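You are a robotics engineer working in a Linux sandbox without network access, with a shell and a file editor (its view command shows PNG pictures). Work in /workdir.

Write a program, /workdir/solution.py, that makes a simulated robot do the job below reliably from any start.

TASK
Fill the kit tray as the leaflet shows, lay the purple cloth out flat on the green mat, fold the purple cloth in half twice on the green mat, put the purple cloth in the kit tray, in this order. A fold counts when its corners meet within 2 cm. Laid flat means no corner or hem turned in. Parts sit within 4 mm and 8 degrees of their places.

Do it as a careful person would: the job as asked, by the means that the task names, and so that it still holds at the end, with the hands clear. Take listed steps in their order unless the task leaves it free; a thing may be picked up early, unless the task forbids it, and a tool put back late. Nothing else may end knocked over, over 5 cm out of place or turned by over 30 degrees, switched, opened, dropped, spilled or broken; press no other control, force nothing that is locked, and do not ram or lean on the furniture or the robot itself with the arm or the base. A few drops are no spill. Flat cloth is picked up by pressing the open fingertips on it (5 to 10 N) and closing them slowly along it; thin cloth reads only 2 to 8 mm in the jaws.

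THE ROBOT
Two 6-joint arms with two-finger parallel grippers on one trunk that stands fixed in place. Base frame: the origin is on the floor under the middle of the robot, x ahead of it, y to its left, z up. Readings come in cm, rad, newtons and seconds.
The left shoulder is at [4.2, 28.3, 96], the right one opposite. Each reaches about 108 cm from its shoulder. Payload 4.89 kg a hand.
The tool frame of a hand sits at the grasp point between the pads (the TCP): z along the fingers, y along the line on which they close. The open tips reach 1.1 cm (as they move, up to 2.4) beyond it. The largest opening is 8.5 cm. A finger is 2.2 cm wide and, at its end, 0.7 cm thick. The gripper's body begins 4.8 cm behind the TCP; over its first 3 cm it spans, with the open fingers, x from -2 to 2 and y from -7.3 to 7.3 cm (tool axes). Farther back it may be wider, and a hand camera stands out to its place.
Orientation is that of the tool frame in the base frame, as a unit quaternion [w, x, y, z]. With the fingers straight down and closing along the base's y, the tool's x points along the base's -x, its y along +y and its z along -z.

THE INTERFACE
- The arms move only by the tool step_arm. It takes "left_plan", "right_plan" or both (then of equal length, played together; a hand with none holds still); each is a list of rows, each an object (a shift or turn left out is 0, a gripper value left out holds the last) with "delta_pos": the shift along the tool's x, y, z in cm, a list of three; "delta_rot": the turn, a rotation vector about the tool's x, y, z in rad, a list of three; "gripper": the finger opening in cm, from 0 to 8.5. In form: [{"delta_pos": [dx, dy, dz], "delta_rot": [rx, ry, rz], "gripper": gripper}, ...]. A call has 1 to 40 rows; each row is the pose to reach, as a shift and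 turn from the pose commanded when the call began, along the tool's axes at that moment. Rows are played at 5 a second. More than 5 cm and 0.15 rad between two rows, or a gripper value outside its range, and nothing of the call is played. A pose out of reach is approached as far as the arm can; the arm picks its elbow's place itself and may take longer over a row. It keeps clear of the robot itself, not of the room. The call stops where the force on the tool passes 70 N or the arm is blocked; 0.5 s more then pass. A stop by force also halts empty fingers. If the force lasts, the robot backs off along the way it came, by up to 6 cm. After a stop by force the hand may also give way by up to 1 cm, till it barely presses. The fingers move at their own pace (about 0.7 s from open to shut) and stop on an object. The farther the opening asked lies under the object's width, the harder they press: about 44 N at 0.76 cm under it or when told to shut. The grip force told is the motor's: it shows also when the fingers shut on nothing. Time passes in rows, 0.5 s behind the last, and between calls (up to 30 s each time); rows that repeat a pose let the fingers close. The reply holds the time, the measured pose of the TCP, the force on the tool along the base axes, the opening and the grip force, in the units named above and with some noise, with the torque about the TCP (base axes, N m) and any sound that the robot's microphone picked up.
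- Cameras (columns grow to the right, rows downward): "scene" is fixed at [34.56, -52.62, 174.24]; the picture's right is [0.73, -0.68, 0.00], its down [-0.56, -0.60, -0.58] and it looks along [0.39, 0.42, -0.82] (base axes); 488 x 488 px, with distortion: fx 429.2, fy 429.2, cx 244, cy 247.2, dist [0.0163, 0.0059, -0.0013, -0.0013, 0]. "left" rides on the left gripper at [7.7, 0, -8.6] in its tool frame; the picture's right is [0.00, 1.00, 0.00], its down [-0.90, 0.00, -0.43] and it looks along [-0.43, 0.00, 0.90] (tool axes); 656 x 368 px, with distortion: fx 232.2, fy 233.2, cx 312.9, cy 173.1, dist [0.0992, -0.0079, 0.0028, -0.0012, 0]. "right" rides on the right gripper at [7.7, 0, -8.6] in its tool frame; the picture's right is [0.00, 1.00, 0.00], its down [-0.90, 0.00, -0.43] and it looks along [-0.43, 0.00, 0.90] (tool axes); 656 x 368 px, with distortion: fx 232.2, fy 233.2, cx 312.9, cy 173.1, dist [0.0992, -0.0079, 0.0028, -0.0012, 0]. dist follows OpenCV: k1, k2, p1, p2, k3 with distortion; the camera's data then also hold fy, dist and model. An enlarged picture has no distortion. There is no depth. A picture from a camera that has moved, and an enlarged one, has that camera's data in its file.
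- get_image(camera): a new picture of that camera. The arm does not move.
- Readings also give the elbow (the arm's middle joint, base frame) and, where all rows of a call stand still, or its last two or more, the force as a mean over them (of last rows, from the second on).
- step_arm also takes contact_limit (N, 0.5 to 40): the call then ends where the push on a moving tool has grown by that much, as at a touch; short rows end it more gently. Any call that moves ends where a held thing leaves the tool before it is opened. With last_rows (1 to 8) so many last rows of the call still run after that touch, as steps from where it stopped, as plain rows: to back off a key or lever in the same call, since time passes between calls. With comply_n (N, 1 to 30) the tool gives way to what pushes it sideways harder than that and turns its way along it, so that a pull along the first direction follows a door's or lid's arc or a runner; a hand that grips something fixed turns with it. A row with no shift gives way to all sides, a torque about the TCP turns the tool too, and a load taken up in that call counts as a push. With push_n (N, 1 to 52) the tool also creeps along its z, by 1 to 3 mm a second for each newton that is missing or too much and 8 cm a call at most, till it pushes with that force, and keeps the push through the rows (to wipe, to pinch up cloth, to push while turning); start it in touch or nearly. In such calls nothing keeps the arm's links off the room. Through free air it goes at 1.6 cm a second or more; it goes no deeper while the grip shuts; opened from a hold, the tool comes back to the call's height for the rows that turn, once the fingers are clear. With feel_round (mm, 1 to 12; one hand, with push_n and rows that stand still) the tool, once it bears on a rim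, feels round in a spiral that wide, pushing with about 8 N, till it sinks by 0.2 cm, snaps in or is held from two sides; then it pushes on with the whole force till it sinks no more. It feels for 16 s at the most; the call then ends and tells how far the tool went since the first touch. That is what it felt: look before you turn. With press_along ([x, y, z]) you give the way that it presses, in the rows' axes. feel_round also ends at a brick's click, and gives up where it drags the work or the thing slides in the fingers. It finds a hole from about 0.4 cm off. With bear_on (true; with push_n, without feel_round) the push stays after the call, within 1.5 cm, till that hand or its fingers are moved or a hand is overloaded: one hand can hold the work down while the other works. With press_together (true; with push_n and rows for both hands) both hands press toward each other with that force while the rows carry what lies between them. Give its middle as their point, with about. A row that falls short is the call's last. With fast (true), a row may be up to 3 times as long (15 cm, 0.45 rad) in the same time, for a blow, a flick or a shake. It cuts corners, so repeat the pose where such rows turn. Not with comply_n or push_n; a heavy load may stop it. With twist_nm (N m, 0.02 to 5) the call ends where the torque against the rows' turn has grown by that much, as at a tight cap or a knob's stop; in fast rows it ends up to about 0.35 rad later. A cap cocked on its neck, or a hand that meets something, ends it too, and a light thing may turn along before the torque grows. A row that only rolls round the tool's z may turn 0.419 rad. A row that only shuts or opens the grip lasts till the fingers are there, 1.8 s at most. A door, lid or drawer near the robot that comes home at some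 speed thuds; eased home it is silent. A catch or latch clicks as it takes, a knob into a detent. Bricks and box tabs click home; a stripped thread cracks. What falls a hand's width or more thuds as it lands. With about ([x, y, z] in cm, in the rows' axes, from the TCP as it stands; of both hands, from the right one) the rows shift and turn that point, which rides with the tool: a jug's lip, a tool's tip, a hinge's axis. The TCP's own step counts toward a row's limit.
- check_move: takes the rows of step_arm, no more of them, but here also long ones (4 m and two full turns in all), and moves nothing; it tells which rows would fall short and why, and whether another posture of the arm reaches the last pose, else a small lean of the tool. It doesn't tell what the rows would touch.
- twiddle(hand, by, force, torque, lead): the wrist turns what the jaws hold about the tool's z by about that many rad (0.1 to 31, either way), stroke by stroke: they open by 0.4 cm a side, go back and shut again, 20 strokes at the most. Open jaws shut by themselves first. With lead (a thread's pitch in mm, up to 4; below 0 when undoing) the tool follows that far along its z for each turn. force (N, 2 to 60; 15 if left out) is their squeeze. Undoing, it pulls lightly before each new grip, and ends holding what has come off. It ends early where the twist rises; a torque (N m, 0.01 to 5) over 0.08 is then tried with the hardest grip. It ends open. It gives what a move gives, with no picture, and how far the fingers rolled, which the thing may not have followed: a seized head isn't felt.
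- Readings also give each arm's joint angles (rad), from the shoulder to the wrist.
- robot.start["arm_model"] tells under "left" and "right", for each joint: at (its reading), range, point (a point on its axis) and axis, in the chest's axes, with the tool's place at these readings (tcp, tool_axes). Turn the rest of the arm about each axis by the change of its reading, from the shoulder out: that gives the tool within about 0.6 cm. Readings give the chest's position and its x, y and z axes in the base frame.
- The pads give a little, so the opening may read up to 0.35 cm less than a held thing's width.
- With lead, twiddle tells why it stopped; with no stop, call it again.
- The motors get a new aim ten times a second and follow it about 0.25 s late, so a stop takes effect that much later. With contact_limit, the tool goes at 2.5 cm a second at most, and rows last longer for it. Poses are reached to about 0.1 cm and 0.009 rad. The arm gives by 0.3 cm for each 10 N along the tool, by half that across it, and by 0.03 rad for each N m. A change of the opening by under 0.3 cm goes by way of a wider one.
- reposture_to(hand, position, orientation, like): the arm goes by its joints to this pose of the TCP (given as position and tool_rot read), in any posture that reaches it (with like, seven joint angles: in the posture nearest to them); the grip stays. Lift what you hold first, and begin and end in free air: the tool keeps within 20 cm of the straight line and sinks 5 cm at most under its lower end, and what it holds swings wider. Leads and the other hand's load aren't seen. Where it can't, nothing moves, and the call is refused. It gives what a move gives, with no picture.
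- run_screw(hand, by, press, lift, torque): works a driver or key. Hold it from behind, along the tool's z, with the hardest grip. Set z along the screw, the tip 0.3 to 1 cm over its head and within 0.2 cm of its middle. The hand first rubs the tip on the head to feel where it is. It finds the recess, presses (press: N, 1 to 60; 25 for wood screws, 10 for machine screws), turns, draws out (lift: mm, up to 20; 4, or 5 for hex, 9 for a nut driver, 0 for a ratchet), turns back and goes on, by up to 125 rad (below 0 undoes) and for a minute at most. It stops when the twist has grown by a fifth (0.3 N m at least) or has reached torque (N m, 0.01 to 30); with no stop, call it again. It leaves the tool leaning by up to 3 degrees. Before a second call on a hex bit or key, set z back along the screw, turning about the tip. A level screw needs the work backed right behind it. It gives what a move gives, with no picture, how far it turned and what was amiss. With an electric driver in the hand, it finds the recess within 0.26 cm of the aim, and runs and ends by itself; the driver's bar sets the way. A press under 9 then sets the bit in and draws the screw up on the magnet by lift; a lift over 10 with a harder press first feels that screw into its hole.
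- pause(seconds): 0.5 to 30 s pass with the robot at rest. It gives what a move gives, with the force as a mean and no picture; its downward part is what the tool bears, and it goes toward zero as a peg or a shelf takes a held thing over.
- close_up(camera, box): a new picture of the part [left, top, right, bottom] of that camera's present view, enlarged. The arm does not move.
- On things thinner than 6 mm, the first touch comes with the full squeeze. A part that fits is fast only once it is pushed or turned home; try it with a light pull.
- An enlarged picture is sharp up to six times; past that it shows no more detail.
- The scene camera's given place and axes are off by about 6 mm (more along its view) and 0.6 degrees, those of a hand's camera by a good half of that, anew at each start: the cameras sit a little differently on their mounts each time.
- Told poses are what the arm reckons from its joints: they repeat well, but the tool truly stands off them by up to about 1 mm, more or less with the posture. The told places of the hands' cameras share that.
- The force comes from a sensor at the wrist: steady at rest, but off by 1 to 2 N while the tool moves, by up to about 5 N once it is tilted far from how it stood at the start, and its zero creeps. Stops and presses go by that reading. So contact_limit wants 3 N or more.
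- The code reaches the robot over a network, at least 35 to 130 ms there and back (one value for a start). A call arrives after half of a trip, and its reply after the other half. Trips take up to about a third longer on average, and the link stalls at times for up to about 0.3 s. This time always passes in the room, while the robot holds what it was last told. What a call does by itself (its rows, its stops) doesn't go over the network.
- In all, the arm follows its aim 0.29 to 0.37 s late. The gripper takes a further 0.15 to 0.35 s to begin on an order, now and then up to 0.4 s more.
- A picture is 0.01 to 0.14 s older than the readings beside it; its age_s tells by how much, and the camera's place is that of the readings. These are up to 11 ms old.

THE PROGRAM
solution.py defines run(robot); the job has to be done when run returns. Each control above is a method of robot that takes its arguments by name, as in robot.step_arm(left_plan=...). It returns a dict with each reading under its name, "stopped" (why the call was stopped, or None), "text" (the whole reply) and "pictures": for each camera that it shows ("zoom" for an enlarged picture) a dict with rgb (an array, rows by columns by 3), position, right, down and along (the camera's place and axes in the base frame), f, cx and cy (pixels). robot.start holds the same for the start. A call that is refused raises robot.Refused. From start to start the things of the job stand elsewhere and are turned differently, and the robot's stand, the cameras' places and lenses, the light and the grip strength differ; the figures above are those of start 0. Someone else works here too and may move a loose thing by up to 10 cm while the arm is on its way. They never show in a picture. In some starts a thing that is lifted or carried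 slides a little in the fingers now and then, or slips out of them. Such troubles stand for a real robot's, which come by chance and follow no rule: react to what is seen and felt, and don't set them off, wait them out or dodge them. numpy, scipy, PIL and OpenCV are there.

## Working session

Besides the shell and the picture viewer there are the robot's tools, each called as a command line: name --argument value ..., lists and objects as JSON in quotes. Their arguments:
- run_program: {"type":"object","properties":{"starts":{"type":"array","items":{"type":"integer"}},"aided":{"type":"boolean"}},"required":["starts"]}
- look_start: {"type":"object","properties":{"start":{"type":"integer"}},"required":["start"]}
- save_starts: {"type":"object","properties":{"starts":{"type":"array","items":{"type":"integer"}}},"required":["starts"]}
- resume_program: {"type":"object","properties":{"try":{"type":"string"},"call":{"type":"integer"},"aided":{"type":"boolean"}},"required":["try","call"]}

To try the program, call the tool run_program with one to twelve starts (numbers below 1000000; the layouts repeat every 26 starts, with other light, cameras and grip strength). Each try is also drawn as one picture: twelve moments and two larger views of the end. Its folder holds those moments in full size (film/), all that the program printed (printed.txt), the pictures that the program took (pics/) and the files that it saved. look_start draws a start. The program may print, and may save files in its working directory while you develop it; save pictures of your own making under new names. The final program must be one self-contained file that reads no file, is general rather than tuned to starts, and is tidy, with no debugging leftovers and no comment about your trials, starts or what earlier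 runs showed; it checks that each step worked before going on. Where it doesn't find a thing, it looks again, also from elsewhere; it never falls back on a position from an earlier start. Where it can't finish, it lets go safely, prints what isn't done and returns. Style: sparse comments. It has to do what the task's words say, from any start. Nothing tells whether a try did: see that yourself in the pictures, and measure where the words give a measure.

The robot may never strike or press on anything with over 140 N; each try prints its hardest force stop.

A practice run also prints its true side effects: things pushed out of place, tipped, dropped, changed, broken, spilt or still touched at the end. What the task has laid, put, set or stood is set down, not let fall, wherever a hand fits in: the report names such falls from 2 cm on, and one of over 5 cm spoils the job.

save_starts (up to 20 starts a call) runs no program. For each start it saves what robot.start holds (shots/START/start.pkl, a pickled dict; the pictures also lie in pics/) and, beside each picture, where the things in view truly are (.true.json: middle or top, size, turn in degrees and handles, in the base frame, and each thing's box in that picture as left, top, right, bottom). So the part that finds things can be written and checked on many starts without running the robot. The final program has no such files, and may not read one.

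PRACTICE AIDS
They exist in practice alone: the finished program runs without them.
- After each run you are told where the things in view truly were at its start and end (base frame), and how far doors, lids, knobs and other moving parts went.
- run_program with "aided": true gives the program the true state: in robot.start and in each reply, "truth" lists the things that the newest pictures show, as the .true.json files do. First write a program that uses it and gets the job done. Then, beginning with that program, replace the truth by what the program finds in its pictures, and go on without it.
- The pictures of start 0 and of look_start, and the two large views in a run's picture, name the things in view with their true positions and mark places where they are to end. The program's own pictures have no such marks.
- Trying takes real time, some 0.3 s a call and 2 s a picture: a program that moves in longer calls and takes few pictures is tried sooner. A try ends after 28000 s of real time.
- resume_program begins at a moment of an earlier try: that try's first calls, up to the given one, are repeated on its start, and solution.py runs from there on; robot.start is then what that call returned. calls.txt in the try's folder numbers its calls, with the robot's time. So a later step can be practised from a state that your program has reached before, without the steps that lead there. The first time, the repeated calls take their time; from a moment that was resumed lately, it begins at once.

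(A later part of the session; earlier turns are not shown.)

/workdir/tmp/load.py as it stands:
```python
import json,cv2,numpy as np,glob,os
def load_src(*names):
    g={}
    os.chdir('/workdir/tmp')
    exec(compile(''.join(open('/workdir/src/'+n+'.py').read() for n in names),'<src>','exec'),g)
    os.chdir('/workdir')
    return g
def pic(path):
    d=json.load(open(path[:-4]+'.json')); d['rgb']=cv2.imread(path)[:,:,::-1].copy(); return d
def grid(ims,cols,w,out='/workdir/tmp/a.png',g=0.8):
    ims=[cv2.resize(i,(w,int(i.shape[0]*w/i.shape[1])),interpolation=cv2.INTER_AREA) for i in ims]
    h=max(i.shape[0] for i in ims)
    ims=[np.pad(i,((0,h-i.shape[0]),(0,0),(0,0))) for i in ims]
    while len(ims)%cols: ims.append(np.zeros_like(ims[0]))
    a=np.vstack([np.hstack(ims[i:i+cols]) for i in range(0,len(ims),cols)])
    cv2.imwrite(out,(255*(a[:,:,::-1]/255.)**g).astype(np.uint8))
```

```bash
cd /workdir && cat src/base.py src/cloth_see.py src/dbg.py
```

```text
from copy import copy
from types import SimpleNamespace

import numpy as np
import cv2
from scipy.ndimage import gaussian_filter1d, minimum_filter1d
from scipy.optimize import least_squares
from scipy.spatial.transform import Rotation

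HANDS = ("left", "right")
TIP = 2.35
UP = np.array([0.0, 0.0, 1.0])
REST = {"left": np.array([56.0, 42.0, 104.0]), "right": np.array([56.0, -38.0, 104.0])}
OUTWARD = {"left": 1.0, "right": -1.0}
ARM_RADIUS = 4.5
HAND_SHAPE = np.array([[0, y, z, radius] for y, z, radius in ((1.8, 1.2, 1.3), (2.5, -1.5, 1.5), (3.5, -4.5, 2.2), (3.0, -7.5, 2.5)) for y in (y, -y)]
                      + [[0, 0, -11, 4.0], [7.9, 0, -9.5, 2.2], [5.5, 0, -13, 1.5], [-4.5, 0, -15, 2.3]])


def unit(v):
    v = np.asarray(v, float)
    return v / max(np.linalg.norm(v), 1e-9)


def turn(vector):
    return cv2.Rodrigues(np.asarray(vector, float))[0]


def turn_vector(matrix):
    return Rotation.from_matrix(matrix).as_rotvec()


def heading(angle):
    return np.array([np.cos(angle), np.sin(angle), 0.0])


def angle_of(vector):
    return np.arctan2(vector[1], vector[0])


def wrap(angle, period=2 * np.pi):
    return (angle + period / 2) % period - period / 2


def at(xy, z):
    return np.array([xy[0], xy[1], z], float)


def down_pose(yaw=0.0, lean=0.0, toward=None):
    """Fingers down, the camera behind them as seen along yaw; the tips lean toward a heading."""
    toward = yaw if toward is None else toward
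    return turn(-lean * heading(toward + np.pi / 2)) @ turn(yaw * UP) @ np.diag([-1.0, 1.0, -1.0])


def pose_angles(rot):
    """The yaw and the lean (a level rotation vector) of a tool orientation."""
    axis = np.cross(-UP, rot[:, 2])
    lean = unit(axis) * np.arctan2(np.linalg.norm(axis), -rot[2, 2])
    ahead = -(turn(-lean) @ rot)[:, 0]
    return np.arctan2(ahead[1], ahead[0]), lean


def blend(start, end):
    """Orientations between two, by the way that never winds the wrist through its back."""
    (yaw0, lean0), (yaw1, lean1) = pose_angles(start), pose_angles(end)
    size = abs(yaw1 - yaw0) + np.linalg.norm(lean1 - lean0)
    return size, lambda t: turn(lean0 + t * (lean1 - lean0)) @ down_pose(yaw0 + t * (yaw1 - yaw0))


def tip_offset(rot):
    """From the TCP to where the shut fingertips meet a level surface."""
    return rot @ np.array([-0.9 * np.tanh(rot[2, 0] / 0.12), -0.5 * np.tanh(rot[2, 1] / 0.12), TIP])


def tip_reach(opening):
    """How far the fingertips reach beyond the TCP."""
    return np.sqrt(5.7 ** 2 - (opening / 2 - 0.5) ** 2) - 3.3


class Slipped(Exception):
    """What a hand carried has left it, or the hand was stopped on its way."""


class Stuck(Exception):
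    """A step of the job cannot be done."""


class Camera:
    def __init__(self, picture, gains=1.0):
        self.rgb = (picture["rgb"] * gains).astype(np.float32)
        self.position = np.array(picture["position"], float)
        self.axes = np.column_stack([picture["right"], picture["down"], picture["along"]]).astype(float)
        self.matrix = np.array([[picture["f"], 0, picture["cx"]], [0, picture.get("fy", picture["f"]), picture["cy"]], [0, 0, 1.0]])
        self.dist = np.array(picture.get("dist", np.zeros(5)), float)
        self.image = cv2.GaussianBlur(self.rgb, (0, 0), 0.8)

    def fixed(self, fix):
        """The same picture from a camera shifted and turned along its own axes."""
        camera = copy(self)
        camera.position, camera.axes = self.position + self.axes @ fix[:3], self.axes @ turn(fix[3:])
        return camera

    def project(self, points):
        local = (np.asarray(points, float) - self.position) @ self.axes
        depth = np.maximum(local[..., 2], 1e-3)
        x, y = local[..., 0] / depth, local[..., 1] / depth
        if self.dist.any():
            k1, k2, p1, p2, k3 = self.dist
            r2 = np.minimum(x * x + y * y, 4.0)
            gain = 1 + r2 * (k1 + r2 * (k2 + r2 * k3))
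            x, y = x * gain + 2 * p1 * x * y + p2 * (r2 + 2 * x * x), y * gain + p1 * (r2 + 2 * y * y) + 2 * p2 * x * y
        return np.stack([x * self.matrix[0, 0] + self.matrix[0, 2], y * self.matrix[1, 1] + self.matrix[1, 2]], -1)

    def rays(self, pixels):
        pixels = np.asarray(pixels, float)
        flat = cv2.undistortPoints(pixels.reshape(-1, 1, 2), self.matrix, self.dist).reshape(-1, 2)
        rays = np.column_stack([flat, np.ones(len(flat))]) @ self.axes.T
        return (rays / np.linalg.norm(rays, axis=1, keepdims=True)).reshape(pixels.shape[:-1] + (3,))

    def on_level(self, pixels, z):
        rays = self.rays(pixels)
        return self.position + rays * ((z - self.position[2]) / np.minimum(rays[..., 2:], -1e-3))


class Reach:
    """Where an arm's links lie and what it reaches with its elbow up, from the arm's model."""

    def __init__(self, model, chest):
        points = np.array(model["point"]) + chest
        across = np.array(model["axis"][1])
        flat = points - np.outer((points - points[0]) @ across, across)
        wrist = points[5] + np.dot(points[6] - points[5], model["axis"][5]) * np.array(model["axis"][5])
        self.base = points[0]
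        self.offset = (wrist - self.base) @ across
        self.upper, self.fore = np.linalg.norm(flat[3] - flat[1]), np.linalg.norm(flat[4] - flat[3])
        self.link = np.linalg.norm(wrist - points[5])
        self.hand = np.linalg.norm(np.array(model["tcp"]) + chest - wrist)

    def bearing(self, point):
        return np.arctan2(point[1] - self.base[1], point[0] - self.base[0])

    def joints(self, position, rot):
        """The arm's azimuth and its three wrist joints, from the hand inward."""
        wrist = position - self.hand * rot[:, 2]
        azimuth = self.bearing(wrist) - np.arcsin(self.offset / max(np.linalg.norm((wrist - self.base)[:2]), 20))
        across = heading(azimuth + np.pi / 2)
        middle = wrist - self.link * unit(np.cross(rot[:, 2], across))
        return azimuth, wrist, middle, middle - self.offset * across

    def elbow(self, azimuth, inner):
        span = np.clip(np.linalg.norm(inner - self.base), 10, self.upper + self.fore - 1e-3)
        bend = np.arccos((self.upper ** 2 + span ** 2 - self.fore ** 2) / (2 * self.upper * span))
        return self.base + self.upper * turn(-bend * heading(azimuth + np.pi / 2)) @ unit(inner - self.base)

    def allows(self, position, rot, spare=0.0):
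        azimuth, wrist, middle, inner = self.joints(position, rot)
        if abs(rot[:, 2] @ heading(azimuth + np.pi / 2)) > 0.9 or abs(wrap(pose_angles(rot)[0] - azimuth)) > 2.7:
            return False
        if rot[2, 2] > -0.6 and np.cross(inner - self.elbow(azimuth, inner), wrist - middle) @ heading(azimuth + np.pi / 2) > 0:
            return False
        return np.linalg.norm(inner - self.base) < self.upper + self.fore - 0.7 - spare

    def spheres(self, position, rot):
        """Rows of x, y, z and radius that cover the hand (first) and the arm up to the elbow."""
        azimuth, wrist, middle, inner = self.joints(position, rot)
        links = ((position - 14 * rot[:, 2], wrist - 3 * rot[:, 2], 4), (wrist, middle + 0.3 * (middle - wrist), 4), (middle, inner + 0.2 * (inner - middle), 5), (inner, self.elbow(azimuth, inner), 11))
        arm = np.vstack([np.linspace(first, last, count) for first, last, count in links])
        return np.vstack([np.column_stack([position + HAND_SHAPE[:, :3] @ rot.T, HAND_SHAPE[:, 3]]), np.column_stack([arm, np.full(len(arm), ARM_RADIUS)])])

    def leaning(self, position, yaw, toward=None, least=0.0, most=0.95, ahead=0.0, spare=0.0):
        """The most upright orientation that reaches position with the point so far ahead of the TCP."""
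        toward = self.bearing(position) if toward is None else toward
        for lean in np.arange(least, most, 0.03):
            rot = down_pose(yaw, lean, toward)
            if self.allows(position - ahead * rot[:, 2], rot, spare):
                return rot
        return None

    def nearest(self, position, rot):
        """The pose itself, or else leant about the fingertips until the arm reaches it."""
        tip, across = position + TIP * rot[:, 2], heading(self.bearing(position) + np.pi / 2)
        for lean in np.arange(0, 0.8, 0.01):
            leant = turn(-lean * across) @ rot
            if self.allows(tip - TIP * leant[:, 2], leant):
                return tip - TIP * leant[:, 2], leant
        return position, rot


def gap(first, second):
    return (np.linalg.norm(first[:, None, :3] - second[:, :3], axis=-1) - first[:, None, 3] - second[:, 3]).min()


class Body:
    def __init__(self, robot):
        self.robot = robot
        self.state = dict(robot.start)
        chest = np.array(self.state["chest position"])
        self.reach = {hand: Reach(robot.start["arm_model"][hand], chest) for hand in HANDS}
        self.last = None
        self.gains, self.fixes, self.mounts = {hand: np.ones(3) for hand in HANDS}, {hand: np.zeros(6) for hand in HANDS}, {}

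    def p(self, hand):
        return np.array(self.state[hand + "_position"], float)

    def r(self, hand):
        w, x, y, z = self.state[hand + "_tool_rot"]
        return Rotation.from_quat([x, y, z, w]).as_matrix()

    def force(self, hand):
        return np.array(self.state[hand + "_contact_force"], float)

    def opening(self, hand):
        return self.state[hand + "_opening"]

    def step(self, **arguments):
        reply = self.robot.step_arm(**arguments)
        self.state.update(reply)
        self.last = reply
        self.state["stopped"] = reply["stopped"] or next((line for line in reply["text"].splitlines() if "out of reach" in line), None)
        return self.state["stopped"]

    def even(self, paths):
        """The same paths with rows put in wherever a step is too long."""
        before = {hand: (self.p(hand), self.r(hand)) for hand in paths}
        evened = {hand: [] for hand in paths}
        for i in range(max(len(rows) for rows in paths.values())):
            ends = {hand: rows[min(i, len(rows) - 1)] for hand, rows in paths.items()}
            steps = {hand: (ends[hand][0] - before[hand][0], turn_vector(ends[hand][1] @ before[hand][1].T)) for hand in paths}
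            count = 1 + int(max(max(np.linalg.norm(shift) / 4.9, np.linalg.norm(twist) / 0.145) for shift, twist in steps.values()))
            for hand, (shift, twist) in steps.items():
                evened[hand] += [(before[hand][0] + shift * k / count, turn(twist * k / count) @ before[hand][1], ends[hand][2]) for k in range(1, count + 1)]
                before[hand] = ends[hand][:2]
        return evened

    def play(self, paths, **options):
        """paths: per hand, rows of (position, rotation, opening or None) in the base frame."""
        paths = self.even(paths)
        count = max(len(rows) for rows in paths.values())
        for first in range(0, count, 40):
            plans = {}
            for hand, rows in paths.items():
                p, r = self.p(hand), self.r(hand)
                plan = []
                for i in range(first, min(first + 40, count)):
                    position, rot, grip = rows[min(i, len(rows) - 1)]
                    row = {"delta_pos": (r.T @ (position - p)).tolist(), "delta_rot": turn_vector(r.T @ rot).tolist()}
                    if grip is not None:
                        row["gripper"] = float(grip)
                    plan.append(row)
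                plans[hand + "_plan"] = plan
            stopped = self.step(**plans, **options)
            if stopped:
                return stopped
        return None

    def move(self, goals, speed=20.0, **options):
        """goals: per hand, a list of (position, rotation, opening); None keeps a value."""
        paths = {hand: [] for hand in goals}
        now = {hand: (self.p(hand), self.r(hand)) for hand in goals}
        for leg in range(max(len(g) for g in goals.values())):
            ends, count = {}, 1
            for hand, legs in goals.items():
                position, rot, grip = legs[min(leg, len(legs) - 1)]
                position = now[hand][0] if position is None else np.asarray(position, float)
                rot = now[hand][1] if rot is None else rot
                size, between = blend(now[hand][1], rot)
                ends[hand] = position, rot, grip, between
                count = max(count, int(np.ceil(np.linalg.norm(position - now[hand][0]) * 5 / speed)), int(np.ceil(size / 0.12)))
            for hand, (position, rot, grip, between) in ends.items():
                p = now[hand][0]
                for i in range(1, count + 1):
                    paths[hand].append((*self.reach[hand].nearest(p + (position - p) * i / count, between(i / count)), grip))
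                now[hand] = position, rot
        return self.play(paths, **options)

    def go(self, hand, position=None, rot=None, grip=None, **options):
        return self.move({hand: [(position, rot, grip)]}, **options)

    def picture(self, hand):
        self.last = self.robot.get_image(camera=hand)
        camera = Camera(self.last["pictures"][hand], self.gains[hand])
        self.mounts[hand] = camera, self.p(hand), self.r(hand)
        return camera.fixed(self.fixes[hand])

    def close_up(self, hand, points, margin=10):
        """An enlarged picture of the part of the view that holds the points."""
        camera, position, rot = self.mounts[hand]
        pixels = camera.project(position + (np.asarray(points) - self.p(hand)) @ self.r(hand) @ rot.T)
        size = np.array(camera.rgb.shape[1::-1])
        low = np.clip(pixels.min(0) - margin, 0, size - 40)
        box = [*low, *np.clip(pixels.max(0) + margin, low + 40, size)]
        self.last = self.robot.close_up(camera=hand, box=[int(v) for v in box])
        return Camera(self.last["pictures"]["zoom"], self.gains[hand]).fixed(self.fixes[hand])


def purple_mask(rgb):
    r, g, b = np.moveaxis(smooth(rgb) + 4, -1, 0)
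    mask = cv2.morphologyEx(((b > 1.19 * g) & (r > g) & (b - g > 8)).astype(np.uint8), cv2.MORPH_OPEN, np.ones((3, 3), np.uint8))
    return cv2.morphologyEx(mask, cv2.MORPH_CLOSE, np.ones((3, 3), np.uint8))


class Outline:
    """The cloth's outline on the table, counter-clockwise, with its salient points."""

    def __init__(self, points):
        if cv2.contourArea(points.astype(np.float32), oriented=True) < 0:
            points = points[::-1]
        run = np.concatenate([[0], np.cumsum(np.linalg.norm(np.diff(points, axis=0, append=points[:1]), axis=1))])
        even = np.arange(0, run[-1], 0.1)
        self.points = np.column_stack([np.interp(even, run[:-1], points[:, k], period=run[-1]) for k in (0, 1)])
        contour = self.points.astype(np.float32)
        moments = cv2.moments(contour)
        self.area = moments["m00"]
        self.centre = np.array([moments["m10"], moments["m01"]]) / self.area
        self.tips = self.find_tips()

    def find_tips(self):
        def sides(span):
            back, ahead = np.roll(self.points, span, 0) - self.points, np.roll(self.points, -span, 0) - self.points
            return np.arctan2(ahead[:, 1], ahead[:, 0]), np.arctan2(back[:, 1], back[:, 0])

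        def opening(span):
            ahead, back = sides(span)
            return (back - ahead) % (2 * np.pi)

        wide, close = opening(40), opening(12)
        sharp = 0.6 * wide + 0.4 * close
        tips = []
        for i in np.flatnonzero((sharp == minimum_filter1d(sharp, 71, mode="wrap")) & (sharp < 2.65)):
            tips.append(SimpleNamespace(index=i, point=self.points[i], angle=wide[i], close=close[i], inward=heading(sides(40)[0][i] + wide[i] / 2)[:2]))
        return tips

    def between(self, first, second):
        """How far the outline from one tip to the next lies outside their chord, point by point."""
        part = np.roll(self.points, -first.index, 0)[:(second.index - first.index) % len(self.points)]
        along = unit(second.point - first.point)
        return (part - first.point) @ np.array([along[1], -along[0]])

    def straight_run(self, tip, way):
        """A place shortly before the end of the straight side that leaves a tip, or None if it is short."""
        order = (tip.index + way * np.arange(min(320, len(self.points) // 2))) % len(self.points)
        part, count = self.points[order], 30
        for count in range(30, len(part), 5):
            along = unit(part[count] - part[10])
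            if np.abs((part[10:count] - part[10]) @ np.array([along[1], -along[0]])).max() > 0.8:
                break
        if count < 160:
            return None
        along = way * unit(part[count - 25] - part[count - 60])
        return SimpleNamespace(index=order[count - 35], point=part[count - 35], inward=np.array([-along[1], along[0]]))

    def inside(self, point):
        return cv2.pointPolygonTest(self.points.astype(np.float32), (float(point[0]), float(point[1])), True)

    def quad(self):
        """Corners of the four straight sides that fit best, and the outline's largest step off them."""
        corners = cv2.boxPoints(cv2.minAreaRect(self.points.astype(np.float32))).astype(float)
        if cv2.contourArea(corners.astype(np.float32), oriented=True) < 0:
            corners = corners[::-1]
        for _ in range(3):
            along = np.array([unit(v) for v in np.roll(corners, -1, 0) - corners])
            off = np.abs(np.einsum("nkj,kj->nk", self.points[:, None] - corners, along[:, ::-1] * [1, -1]))
            lines = []
            for k in range(4):
                near = self.points[off.argmin(1) == k]
                if len(near) < 20:
                    return corners, np.inf
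                lines.append(cv2.fitLine(near.astype(np.float32), cv2.DIST_HUBER, 0.2, 0.01, 0.01).ravel().astype(float))
            for k in range(4):
                a, b = lines[k - 1], lines[k]
                steps = np.linalg.lstsq(np.column_stack([a[:2], -b[:2]]), b[2:] - a[2:], rcond=None)[0]
                corners[k] = a[2:] + steps[0] * a[:2]
        return corners, off.min(1).max()

    def sides(self):
        corners = self.quad()[0]
        return np.linalg.norm(corners - np.roll(corners, 1, 0), axis=1)

    def flaws(self):
        """For each corner of the quad, how far the outline near it strays from the straight sides, or how blunt it is."""
        corners = self.quad()[0]
        across = np.array([unit(v) for v in np.roll(corners, -1, 0) - corners])[:, ::-1] * [1, -1]
        off = np.abs(np.einsum("nkj,kj->nk", self.points[:, None] - corners, across)).min(1)
        apart = np.linalg.norm(self.points[:, None] - corners, axis=-1)
        tips = [self.points.take(i + np.array([-10, 0, 10]), 0, mode="wrap") for i in (self.points @ (corners - self.centre).T).argmax(0)]
        blunt = [np.arccos(np.clip(unit(before - tip) @ unit(after - tip), -1, 1)) - np.pi / 2 for before, tip, after in tips]
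        return np.array([max(off[apart.argmin(1) == k].max(initial=0), 0.7 * apart[:, k].min(), blunt[k]) for k in range(4)])


def corner_shades(camera, outline, level):
    """For each corner of the quad, how dark a line a raised or turned-over tip draws near it."""
    corners, shades = outline.quad()[0], []
    steps = np.stack(np.meshgrid(*[np.arange(0, 6, 0.15)] * 2), -1).reshape(-1, 2)
    for k in range(4):
        points = corners[k] + steps @ [unit(corners[k - 1] - corners[k]), unit(corners[(k + 1) % 4] - corners[k])]
        inside = np.array([outline.inside(point) > 0.25 for point in points])
        near = inside & (np.linalg.norm(steps, axis=1) < 4.2)
        grey = np.nan_to_num(sample(camera.image, camera.project(np.column_stack([points, np.full(len(points), level)]))[None]))[0].mean(-1)
        shades.append(1 - np.percentile(grey[near], 3) / max(np.median(grey[inside]), 1) if near.sum() > 10 else 0.0)
    return np.array(shades)


def darkest_line(outline, level):
    """How dark a line a raised or turned-back layer draws well inside the outline."""
    grid = Map(outline.points.min(0) - 1, outline.points.max(0) + 1, 0.1)
    blue = smooth(grid.seen(outline.camera, level)[0][..., 2], 0.8)
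    mask = cv2.fillPoly(np.zeros(blue.shape, np.uint8), [np.round((outline.points - grid.points[0, 0])[:, ::-1] / grid.step).astype(np.int32)], 1)
    inner = cv2.distanceTransform(mask, cv2.DIST_L2, 5) * grid.step > 0.9
    dark = cv2.morphologyEx(blue, cv2.MORPH_BLACKHAT, cv2.getStructuringElement(cv2.MORPH_ELLIPSE, (15, 15)))
    return np.sort(dark[inner])[-15] / np.median(blue[inner])


def cloth_outline(camera, level):
    mask = purple_mask(camera.rgb)
    contours = cv2.findContours(mask, cv2.RETR_EXTERNAL, cv2.CHAIN_APPROX_NONE)[0]
    if not contours:
        return None
    pixels = max(contours, key=cv2.contourArea)[:, 0].astype(float)
    if len(pixels) < 60:
        return None
    outline = Outline(camera.on_level(gaussian_filter1d(pixels, 1.2, axis=0, mode="wrap"), level)[:, :2])
    outline.camera = camera
    return outline if outline.area > 30 else None

import time
T0 = time.time()
LOG = open('log.txt', 'w')
def truth(b, name):
    t = b.last['truth'] if b.last and any(x['name'] == name for x in b.last['truth']) else b.state['truth']
    return [x for x in t if x['name'] == name][0]
def log(*a):
    print(*a, file=LOG, flush=True)
def say(b, *a, hands=HANDS):
    s = b.state
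    log(f"[{time.time()-T0:5.0f}|{s['time_s']:5.0f}]", *a, ('| STOP ' + s['stopped'].replace('out of reach, approached as far as the arm can', 'short').replace('the force on the tool changed by as much as was asked', 'touch').replace('stopped in ', '').split('; the commanded')[0][:130]) if s['stopped'] else '', *[f"| {h[0]} p{np.round(s[h+'_position'],1).tolist()} F{s[h+'_contact_force']} o{s[h+'_opening']} g{s[h+'_grip_force']}" for h in hands])
def zoom_at(b, cam, point, half):
    c = SCENE[0] if cam == 'scene' else b.picture(cam)
    px = c.project(point)
    rad = half * c.matrix[0, 0] / np.linalg.norm(point - c.position)
    h, w = c.rgb.shape[:2]
    x0 = np.clip(px[0] - rad, 0, max(w - 2 * rad, 0)); y0 = np.clip(px[1] - rad, 0, max(h - 2 * rad, 0))
    b.last = b.robot.close_up(camera=cam, box=[int(v) for v in (x0, y0, min(x0 + 2 * rad, w), min(y0 + 2 * rad, h))])
    return Camera(b.last['pictures']['zoom'])
def ortho(c, centre, half, step=0.1, z=74.3):
    xs = centre[0] + np.arange(half, -half, -step); ys = centre[1] + np.arange(half, -half, -step)
    P = np.stack([*np.meshgrid(xs, ys, indexing='ij'), np.full((len(xs), len(ys)), z)], -1)
    px = c.project(P).astype(np.float32)
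    return np.clip(cv2.remap(c.rgb, px[..., 0], px[..., 1], cv2.INTER_LINEAR), 0, 255).astype(np.uint8)
COUNT = [0]
def save(name, rgb):
    COUNT[0] += 1
    cv2.imwrite(f'v{COUNT[0]:02d}_{name}.png', np.ascontiguousarray(np.clip(rgb[:, :, ::-1], 0, 255).astype(np.uint8)))

ARM_MODEL = {'left': {'at': [0.12741, 0.29671, 0.0, 1.6146, 1.91236, 1.57115, 0.12741], 'range': [[-2.96706, 2.96706], [-1.65806, 1.95477], [0.0, 0.0], [0.03491, 2.86234], [-1.15192, 4.76475], [-2.96706, 2.96706], [-3.05433, 3.05433]], 'point': [[6.0, 42.0, 0.0], [4.25, 28.31, 0.0], [4.25, 28.31, 0.0], [18.24, 39.73, 40.64], [54.89, 35.03, 27.55], [53.28, 22.44, 27.55], [63.21, 21.17, 17.56]], 'axis': [[0.0, 0.0, -1.0], [0.127, 0.9919, 0.0], [0.0, 0.0, 0.0], [0.127, 0.9919, 0.0], [-0.127, -0.9919, 0.0], [0.9919, -0.127, 0.001], [-0.001, -0.0002, 1.0]], 'slides': [False, False, False, False, False, False, False], 'tcp': [63.22, 21.17, 3.36], 'tool_axes': [[-1.0, 0.0, -0.001], [0.0, 1.0, 0.0002], [0.001, 0.0002, -1.0]]}, 'right': {'at': [0.15324, 0.1789, 0.0, 1.77203, 1.95058, 1.57045, 0.15359], 'range': [[-2.96706, 2.96706], [-1.65806, 1.95477], [0.0, 0.0], [0.03491, 2.86234], [-1.15192, 4.76475], [-2.96706, 2.96706], [-3.05433, 3.05433]], 'point': [[6.0, -42.0, 0.0], [3.89, -28.36, 0.0], [3.89, -28.36, 0.0], [13.37, -40.15, 41.82], [49.34, -34.6, 27.28], [47.41, -22.05, 27.28], [57.28, -20.52, 17.28]], 'axis': [[0.0, 0.0, 1.0], [-0.1526, 0.9883, 0.0], [0.0, 0.0, 0.0], [-0.1526, 0.9883, 0.0], [0.1526, -0.9883, 0.0], [-0.9883, -0.1526, 0.0004], [-0.0004, 0.0002, -1.0]], 'slides': [False, False, False, False, False, False, False], 'tcp': [57.28, -20.52, 3.07], 'tool_axes': [[-1.0, 0.0004, 0.0004], [0.0004, 1.0, 0.0002], [-0.0004, 0.0002, -1.0]]}}
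SCENE = []
def prepare(robot):
    SCENE.append(Camera((robot.start if 'scene' in robot.start.get('pictures', {}) else robot.get_image(camera='scene'))['pictures']['scene']))
    if 'arm_model' not in robot.start:
        log('no arm model', list(robot.start))
        robot.start['arm_model'] = ARM_MODEL
    if 'left_position' not in robot.start:
        robot.start.update(robot.pause(seconds=0.5))
def draw_outline(c, o, centre, marks=(), own=(), half=30):
    im = ortho(c, centre, half)
    f = lambda p: (int((centre[1] + half - p[1]) * 10), int((centre[0] + half - p[0]) * 10))
    if o is not None:
        for p in o.points[::6]: cv2.circle(im, f(p), 0, (255, 255, 255), -1)
        for t in o.tips:
            cv2.line(im, f(t.point), f(t.point + 2 * t.inward), (255, 0, 0), 2)
            cv2.putText(im, '%d/%d' % (np.degrees(t.angle), np.degrees(t.close)), f(t.point - 2.0 * t.inward + [0, 3]), 0, 0.6, (255, 255, 255), 2)
        cv2.putText(im, 'area %d' % o.area, (5, im.shape[0] - 8), 0, 0.8, (255, 255, 255), 2)
    for p in own: cv2.circle(im, f(p), 8, (255, 255, 0), 2)
    for p in marks: cv2.circle(im, f(p), 7, (0, 255, 255), -1)
    return im

def variant():
    import os
    for k in range(100):
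        try:
            os.mkdir(f'/workdir/tmp/var/{k}'); log('variant', k); return k
        except FileExistsError:
            pass


NAMES = {'tray': 'kit tray', 'block': 'foam block', 'blue': 'blue spray bottle', 'green': 'green refill bottle', 'yellow': 'yellow swab tube', 'red': 'red lens brush'}
def versus(b, name, place):
    t = [x for x in (b.last or {}).get('truth', []) if x['name'] == NAMES[name] and 'centre' in x]
    s = f"{name} at {np.round(place.foot, 2).tolist()} yaw {np.degrees(place.yaw):.1f} tilt {np.degrees(np.arccos(min(1, place.axes[2, 2]))):.1f}" + ''.join(f" {k} {getattr(place, k):.2f}" for k in ('score', 'support') if hasattr(place, k))
    if t:
        t = t[0]
        s += f" | err {np.round(place([0, 0, t['size'][2] / 2]) - t['centre'], 2).tolist()} true tilt {t['tilt']}" + (f" yaw err {np.degrees(wrap(place.yaw - np.radians(t['yaw']))):.1f}" if name in ('tray', 'block') else '')
    return s

def dump_state(b, kit):
    import pickle
    pickle.dump((b.gains, b.fixes, kit.mat.foot, kit.mat.axes, kit.edge, {n: (p.foot, p.axes) for n, p in kit.places.items()}, (kit.home.foot, kit.home.axes)), open('state.pkl', 'wb'))
LIMIT = 3300
STOP_ON_FAIL = False
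```

```bash
cd /workdir && cat src/t_cloth.py tmp/build.sh tmp/t18.py | head -120; cat tmp/t40.py
```

```text
LIMIT = 3600
def run(robot):
    prepare(robot)
    b = Body(robot)
    mat, edge = survey(b)
    say(b, 'survey', np.round(mat.foot, 2), round(mat.yaw, 3), edge, round(mat.error, 2), mat.count, hands=[])
    kit = Kit(b, mat, edge)
    try:
        kit.fill()
        kit.clear_mat()
        import pickle
        pickle.dump((b.gains, b.fixes, mat.foot, mat.axes, edge, {n: (p.foot, p.axes) for n, p in kit.places.items()}, (kit.home.foot, kit.home.axes)), open('state.pkl', 'wb'))
        Folder(kit).finish()
        kit.put_tray_back()
        kit.rise()
        b.go('right', REST['right'], down_pose())
        print('done', b.state['time_s'])
    except Stuck as e:
        print('stuck', e)
#!/bin/bash
cd /workdir/src; cat base.py dbg.py see.py find.py kit.py cloth_see.py cloth_act.py $(ls fold.py 2>/dev/null) $1 > ../solution.py; python3 -m py_compile ../solution.py
import sys,pickle; sys.path.insert(0,'/workdir/tmp')
from load import *
g=load_src('base','dbg','see','find','kit','cloth_see','cloth_act','fold'); globals().update(g)
st=pickle.load(open('shots/0/start.pkl','rb'))
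class R:
    start=st
    def __init__(s): s.n=0
class FB(Body):
    def play(s,paths,**o):
        paths=s.even(paths); n=max(len(r) for r in paths.values())
        for i in range(n):
            for h,rows in paths.items():
                p,r,gr=rows[i]
                if not s.reach[h].allows(p,r): s.bad.append(('reach',h,np.round(p)))
                q=Rotation.from_matrix(r).as_quat(); s.state[h+'_position']=p; s.state[h+'_tool_rot']=[q[3],*q[:3]]
            s.gap=min(s.gap,gap(*[s.reach[h].spheres(s.p(h),s.r(h)) for h in HANDS]))
            s.room=min(s.room,*[s.kit.room(s.reach[h].spheres(s.p(h),s.r(h))[8:]) for h in HANDS])
            if 'contact_limit' in o: break
    def step(s,**a): s.state.update(left_opening=0.3,right_opening=0.3,stopped=None)
g['save']=g['log']=lambda *a:None; g['zoom_at']=lambda *a:SimpleNamespace(rgb=0); g['say']=lambda *a,**k:None; g['truth']=lambda *a:{'own_corners':0}
Kit.locate=lambda s,n:s.places[n]
Folder.note=lambda *a:None
import plan
def rect(c,w,h,a=0.0):
    q=(box_corners(np.array([w,h,0]))[:4]@turn(a*UP).T)[:,:2]+c
    return Outline(np.vstack([np.linspace(q[k-1],q[k],50)[:-1] for k in range(4)]))
Folder.drawn_back=lambda *a:0.0
def fake_look(s,name=''):
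    s.withdraw(); s.body.go('left',[s.mat[0]-18,s.mat[1],116],down_pose()); return s.next.pop(0)
Folder.look=fake_look
_jp=Folder.jaw_pose
def jp(s,*a):
    r=_jp(s,*a); s.body.bad.append(round(float(np.arccos(-r[2,2])),2)); return r
Folder.jaw_pose=jp
for s in range(26):
    plan.out=[]; k=plan.layout(s); k.places['tray']=k.aside(k.places['tray'])
    for n in ('block',*PARTS): k.places[n]=k.target(n)
    b=FB(R()); b.bad=[]; b.kit=k; k.body=b; w=Folder(k); m=w.mat; res=[]; lane=np.clip(0,m[1]-8,m[1]+8); e=w.edge
    for step in range(5):
        b.gap=b.room=99; w.withdraw(); b.go('left',[m[0]-18,m[1],116],down_pose())
        if step==0: ok=w.fold_once(rect(m+[0,1],29.4,29.4,0.05))
        if step==1:
            w.next=[rect(np.array([e+18,lane]),29.5,14.7,0.03),rect(np.array([e+13.2,lane]),26.4,14.7,0.02)]
            ok=w.fold_again(rect(np.array([e+12,m[1]]),14.5,29.6,0.03))
        if step==2:
            w.next=[rect(np.array([e+5.8,lane]),11.65,14.7,0.02)]
            ok=w.stow(rect(np.array([e+19,lane]),14.8,14.8))
        if step==3:
            n0=len(b.bad); ok=[]
            for sx in (1,-1):
                for sy in (1,-1):
                    a=angle_of([sx,sy]); p=m+[-1,0]+14.7*np.array([sx,sy])-3*heading(a)[:2]
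                    ok.append(round(min([c for h in HANDS for c,_ in w.pinch_poses(h,p,a+np.pi/2,(0,15,-15))]+[9]),1))
        if step==4:
            w.centre_on_mat(np.array([e+25,m[1]-14.7]),np.array([e+25,m[1]+14.7])); ok=np.round(np.degrees(np.arccos(-b.r('left')[2,2])))
        w.withdraw(); res.append((ok,round(b.gap,1),round(b.room,1)))
    print(s,m,str(res).replace('np.float64',''),b.bad[:3])
import sys; sys.path.insert(0,'/workdir/tmp')
from t37 import *
def four(k):
    q=k.o.quad()[0]; out=[]
    for sx,sy in ((1,1),(1,-1),(-1,1),(-1,-1)):
        j=np.argmax((q-q.mean(0))@[sx,sy]); c=k.own[np.argmin(np.linalg.norm(k.own[:,:2]-q[j],axis=1)+(5*(k.own[:,2]<73.6) if sx>0 else 0))]
        e=np.linalg.norm(c[:2]-q[j]); out.append('hang' if c[2]<73.6 else '.' if e<1.0 and c[2]<75.6 else '%.1f/%.1f'%(e,c[2]-74.3))
    return ' '.join('%-8s'%x for x in out)
for run in sys.argv[1:]:
    for d in sorted(glob.glob('runs/%s_start*'%run),key=lambda d:int(d.split('start')[1])):
        L=all_looks(d)
        for p,k,n in zip(L,L[1:],L[2:]):
            if k.act=='s' and k.kind=='look' and n.area>700:
                print(d[5:].replace('start',''),'%4d'%k.t,'%-4s'%p.act,'|',four(p) if p.act=='NEAR' else ' '*35,'|',four(k)[:17],'->',four(n),n.act)
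```

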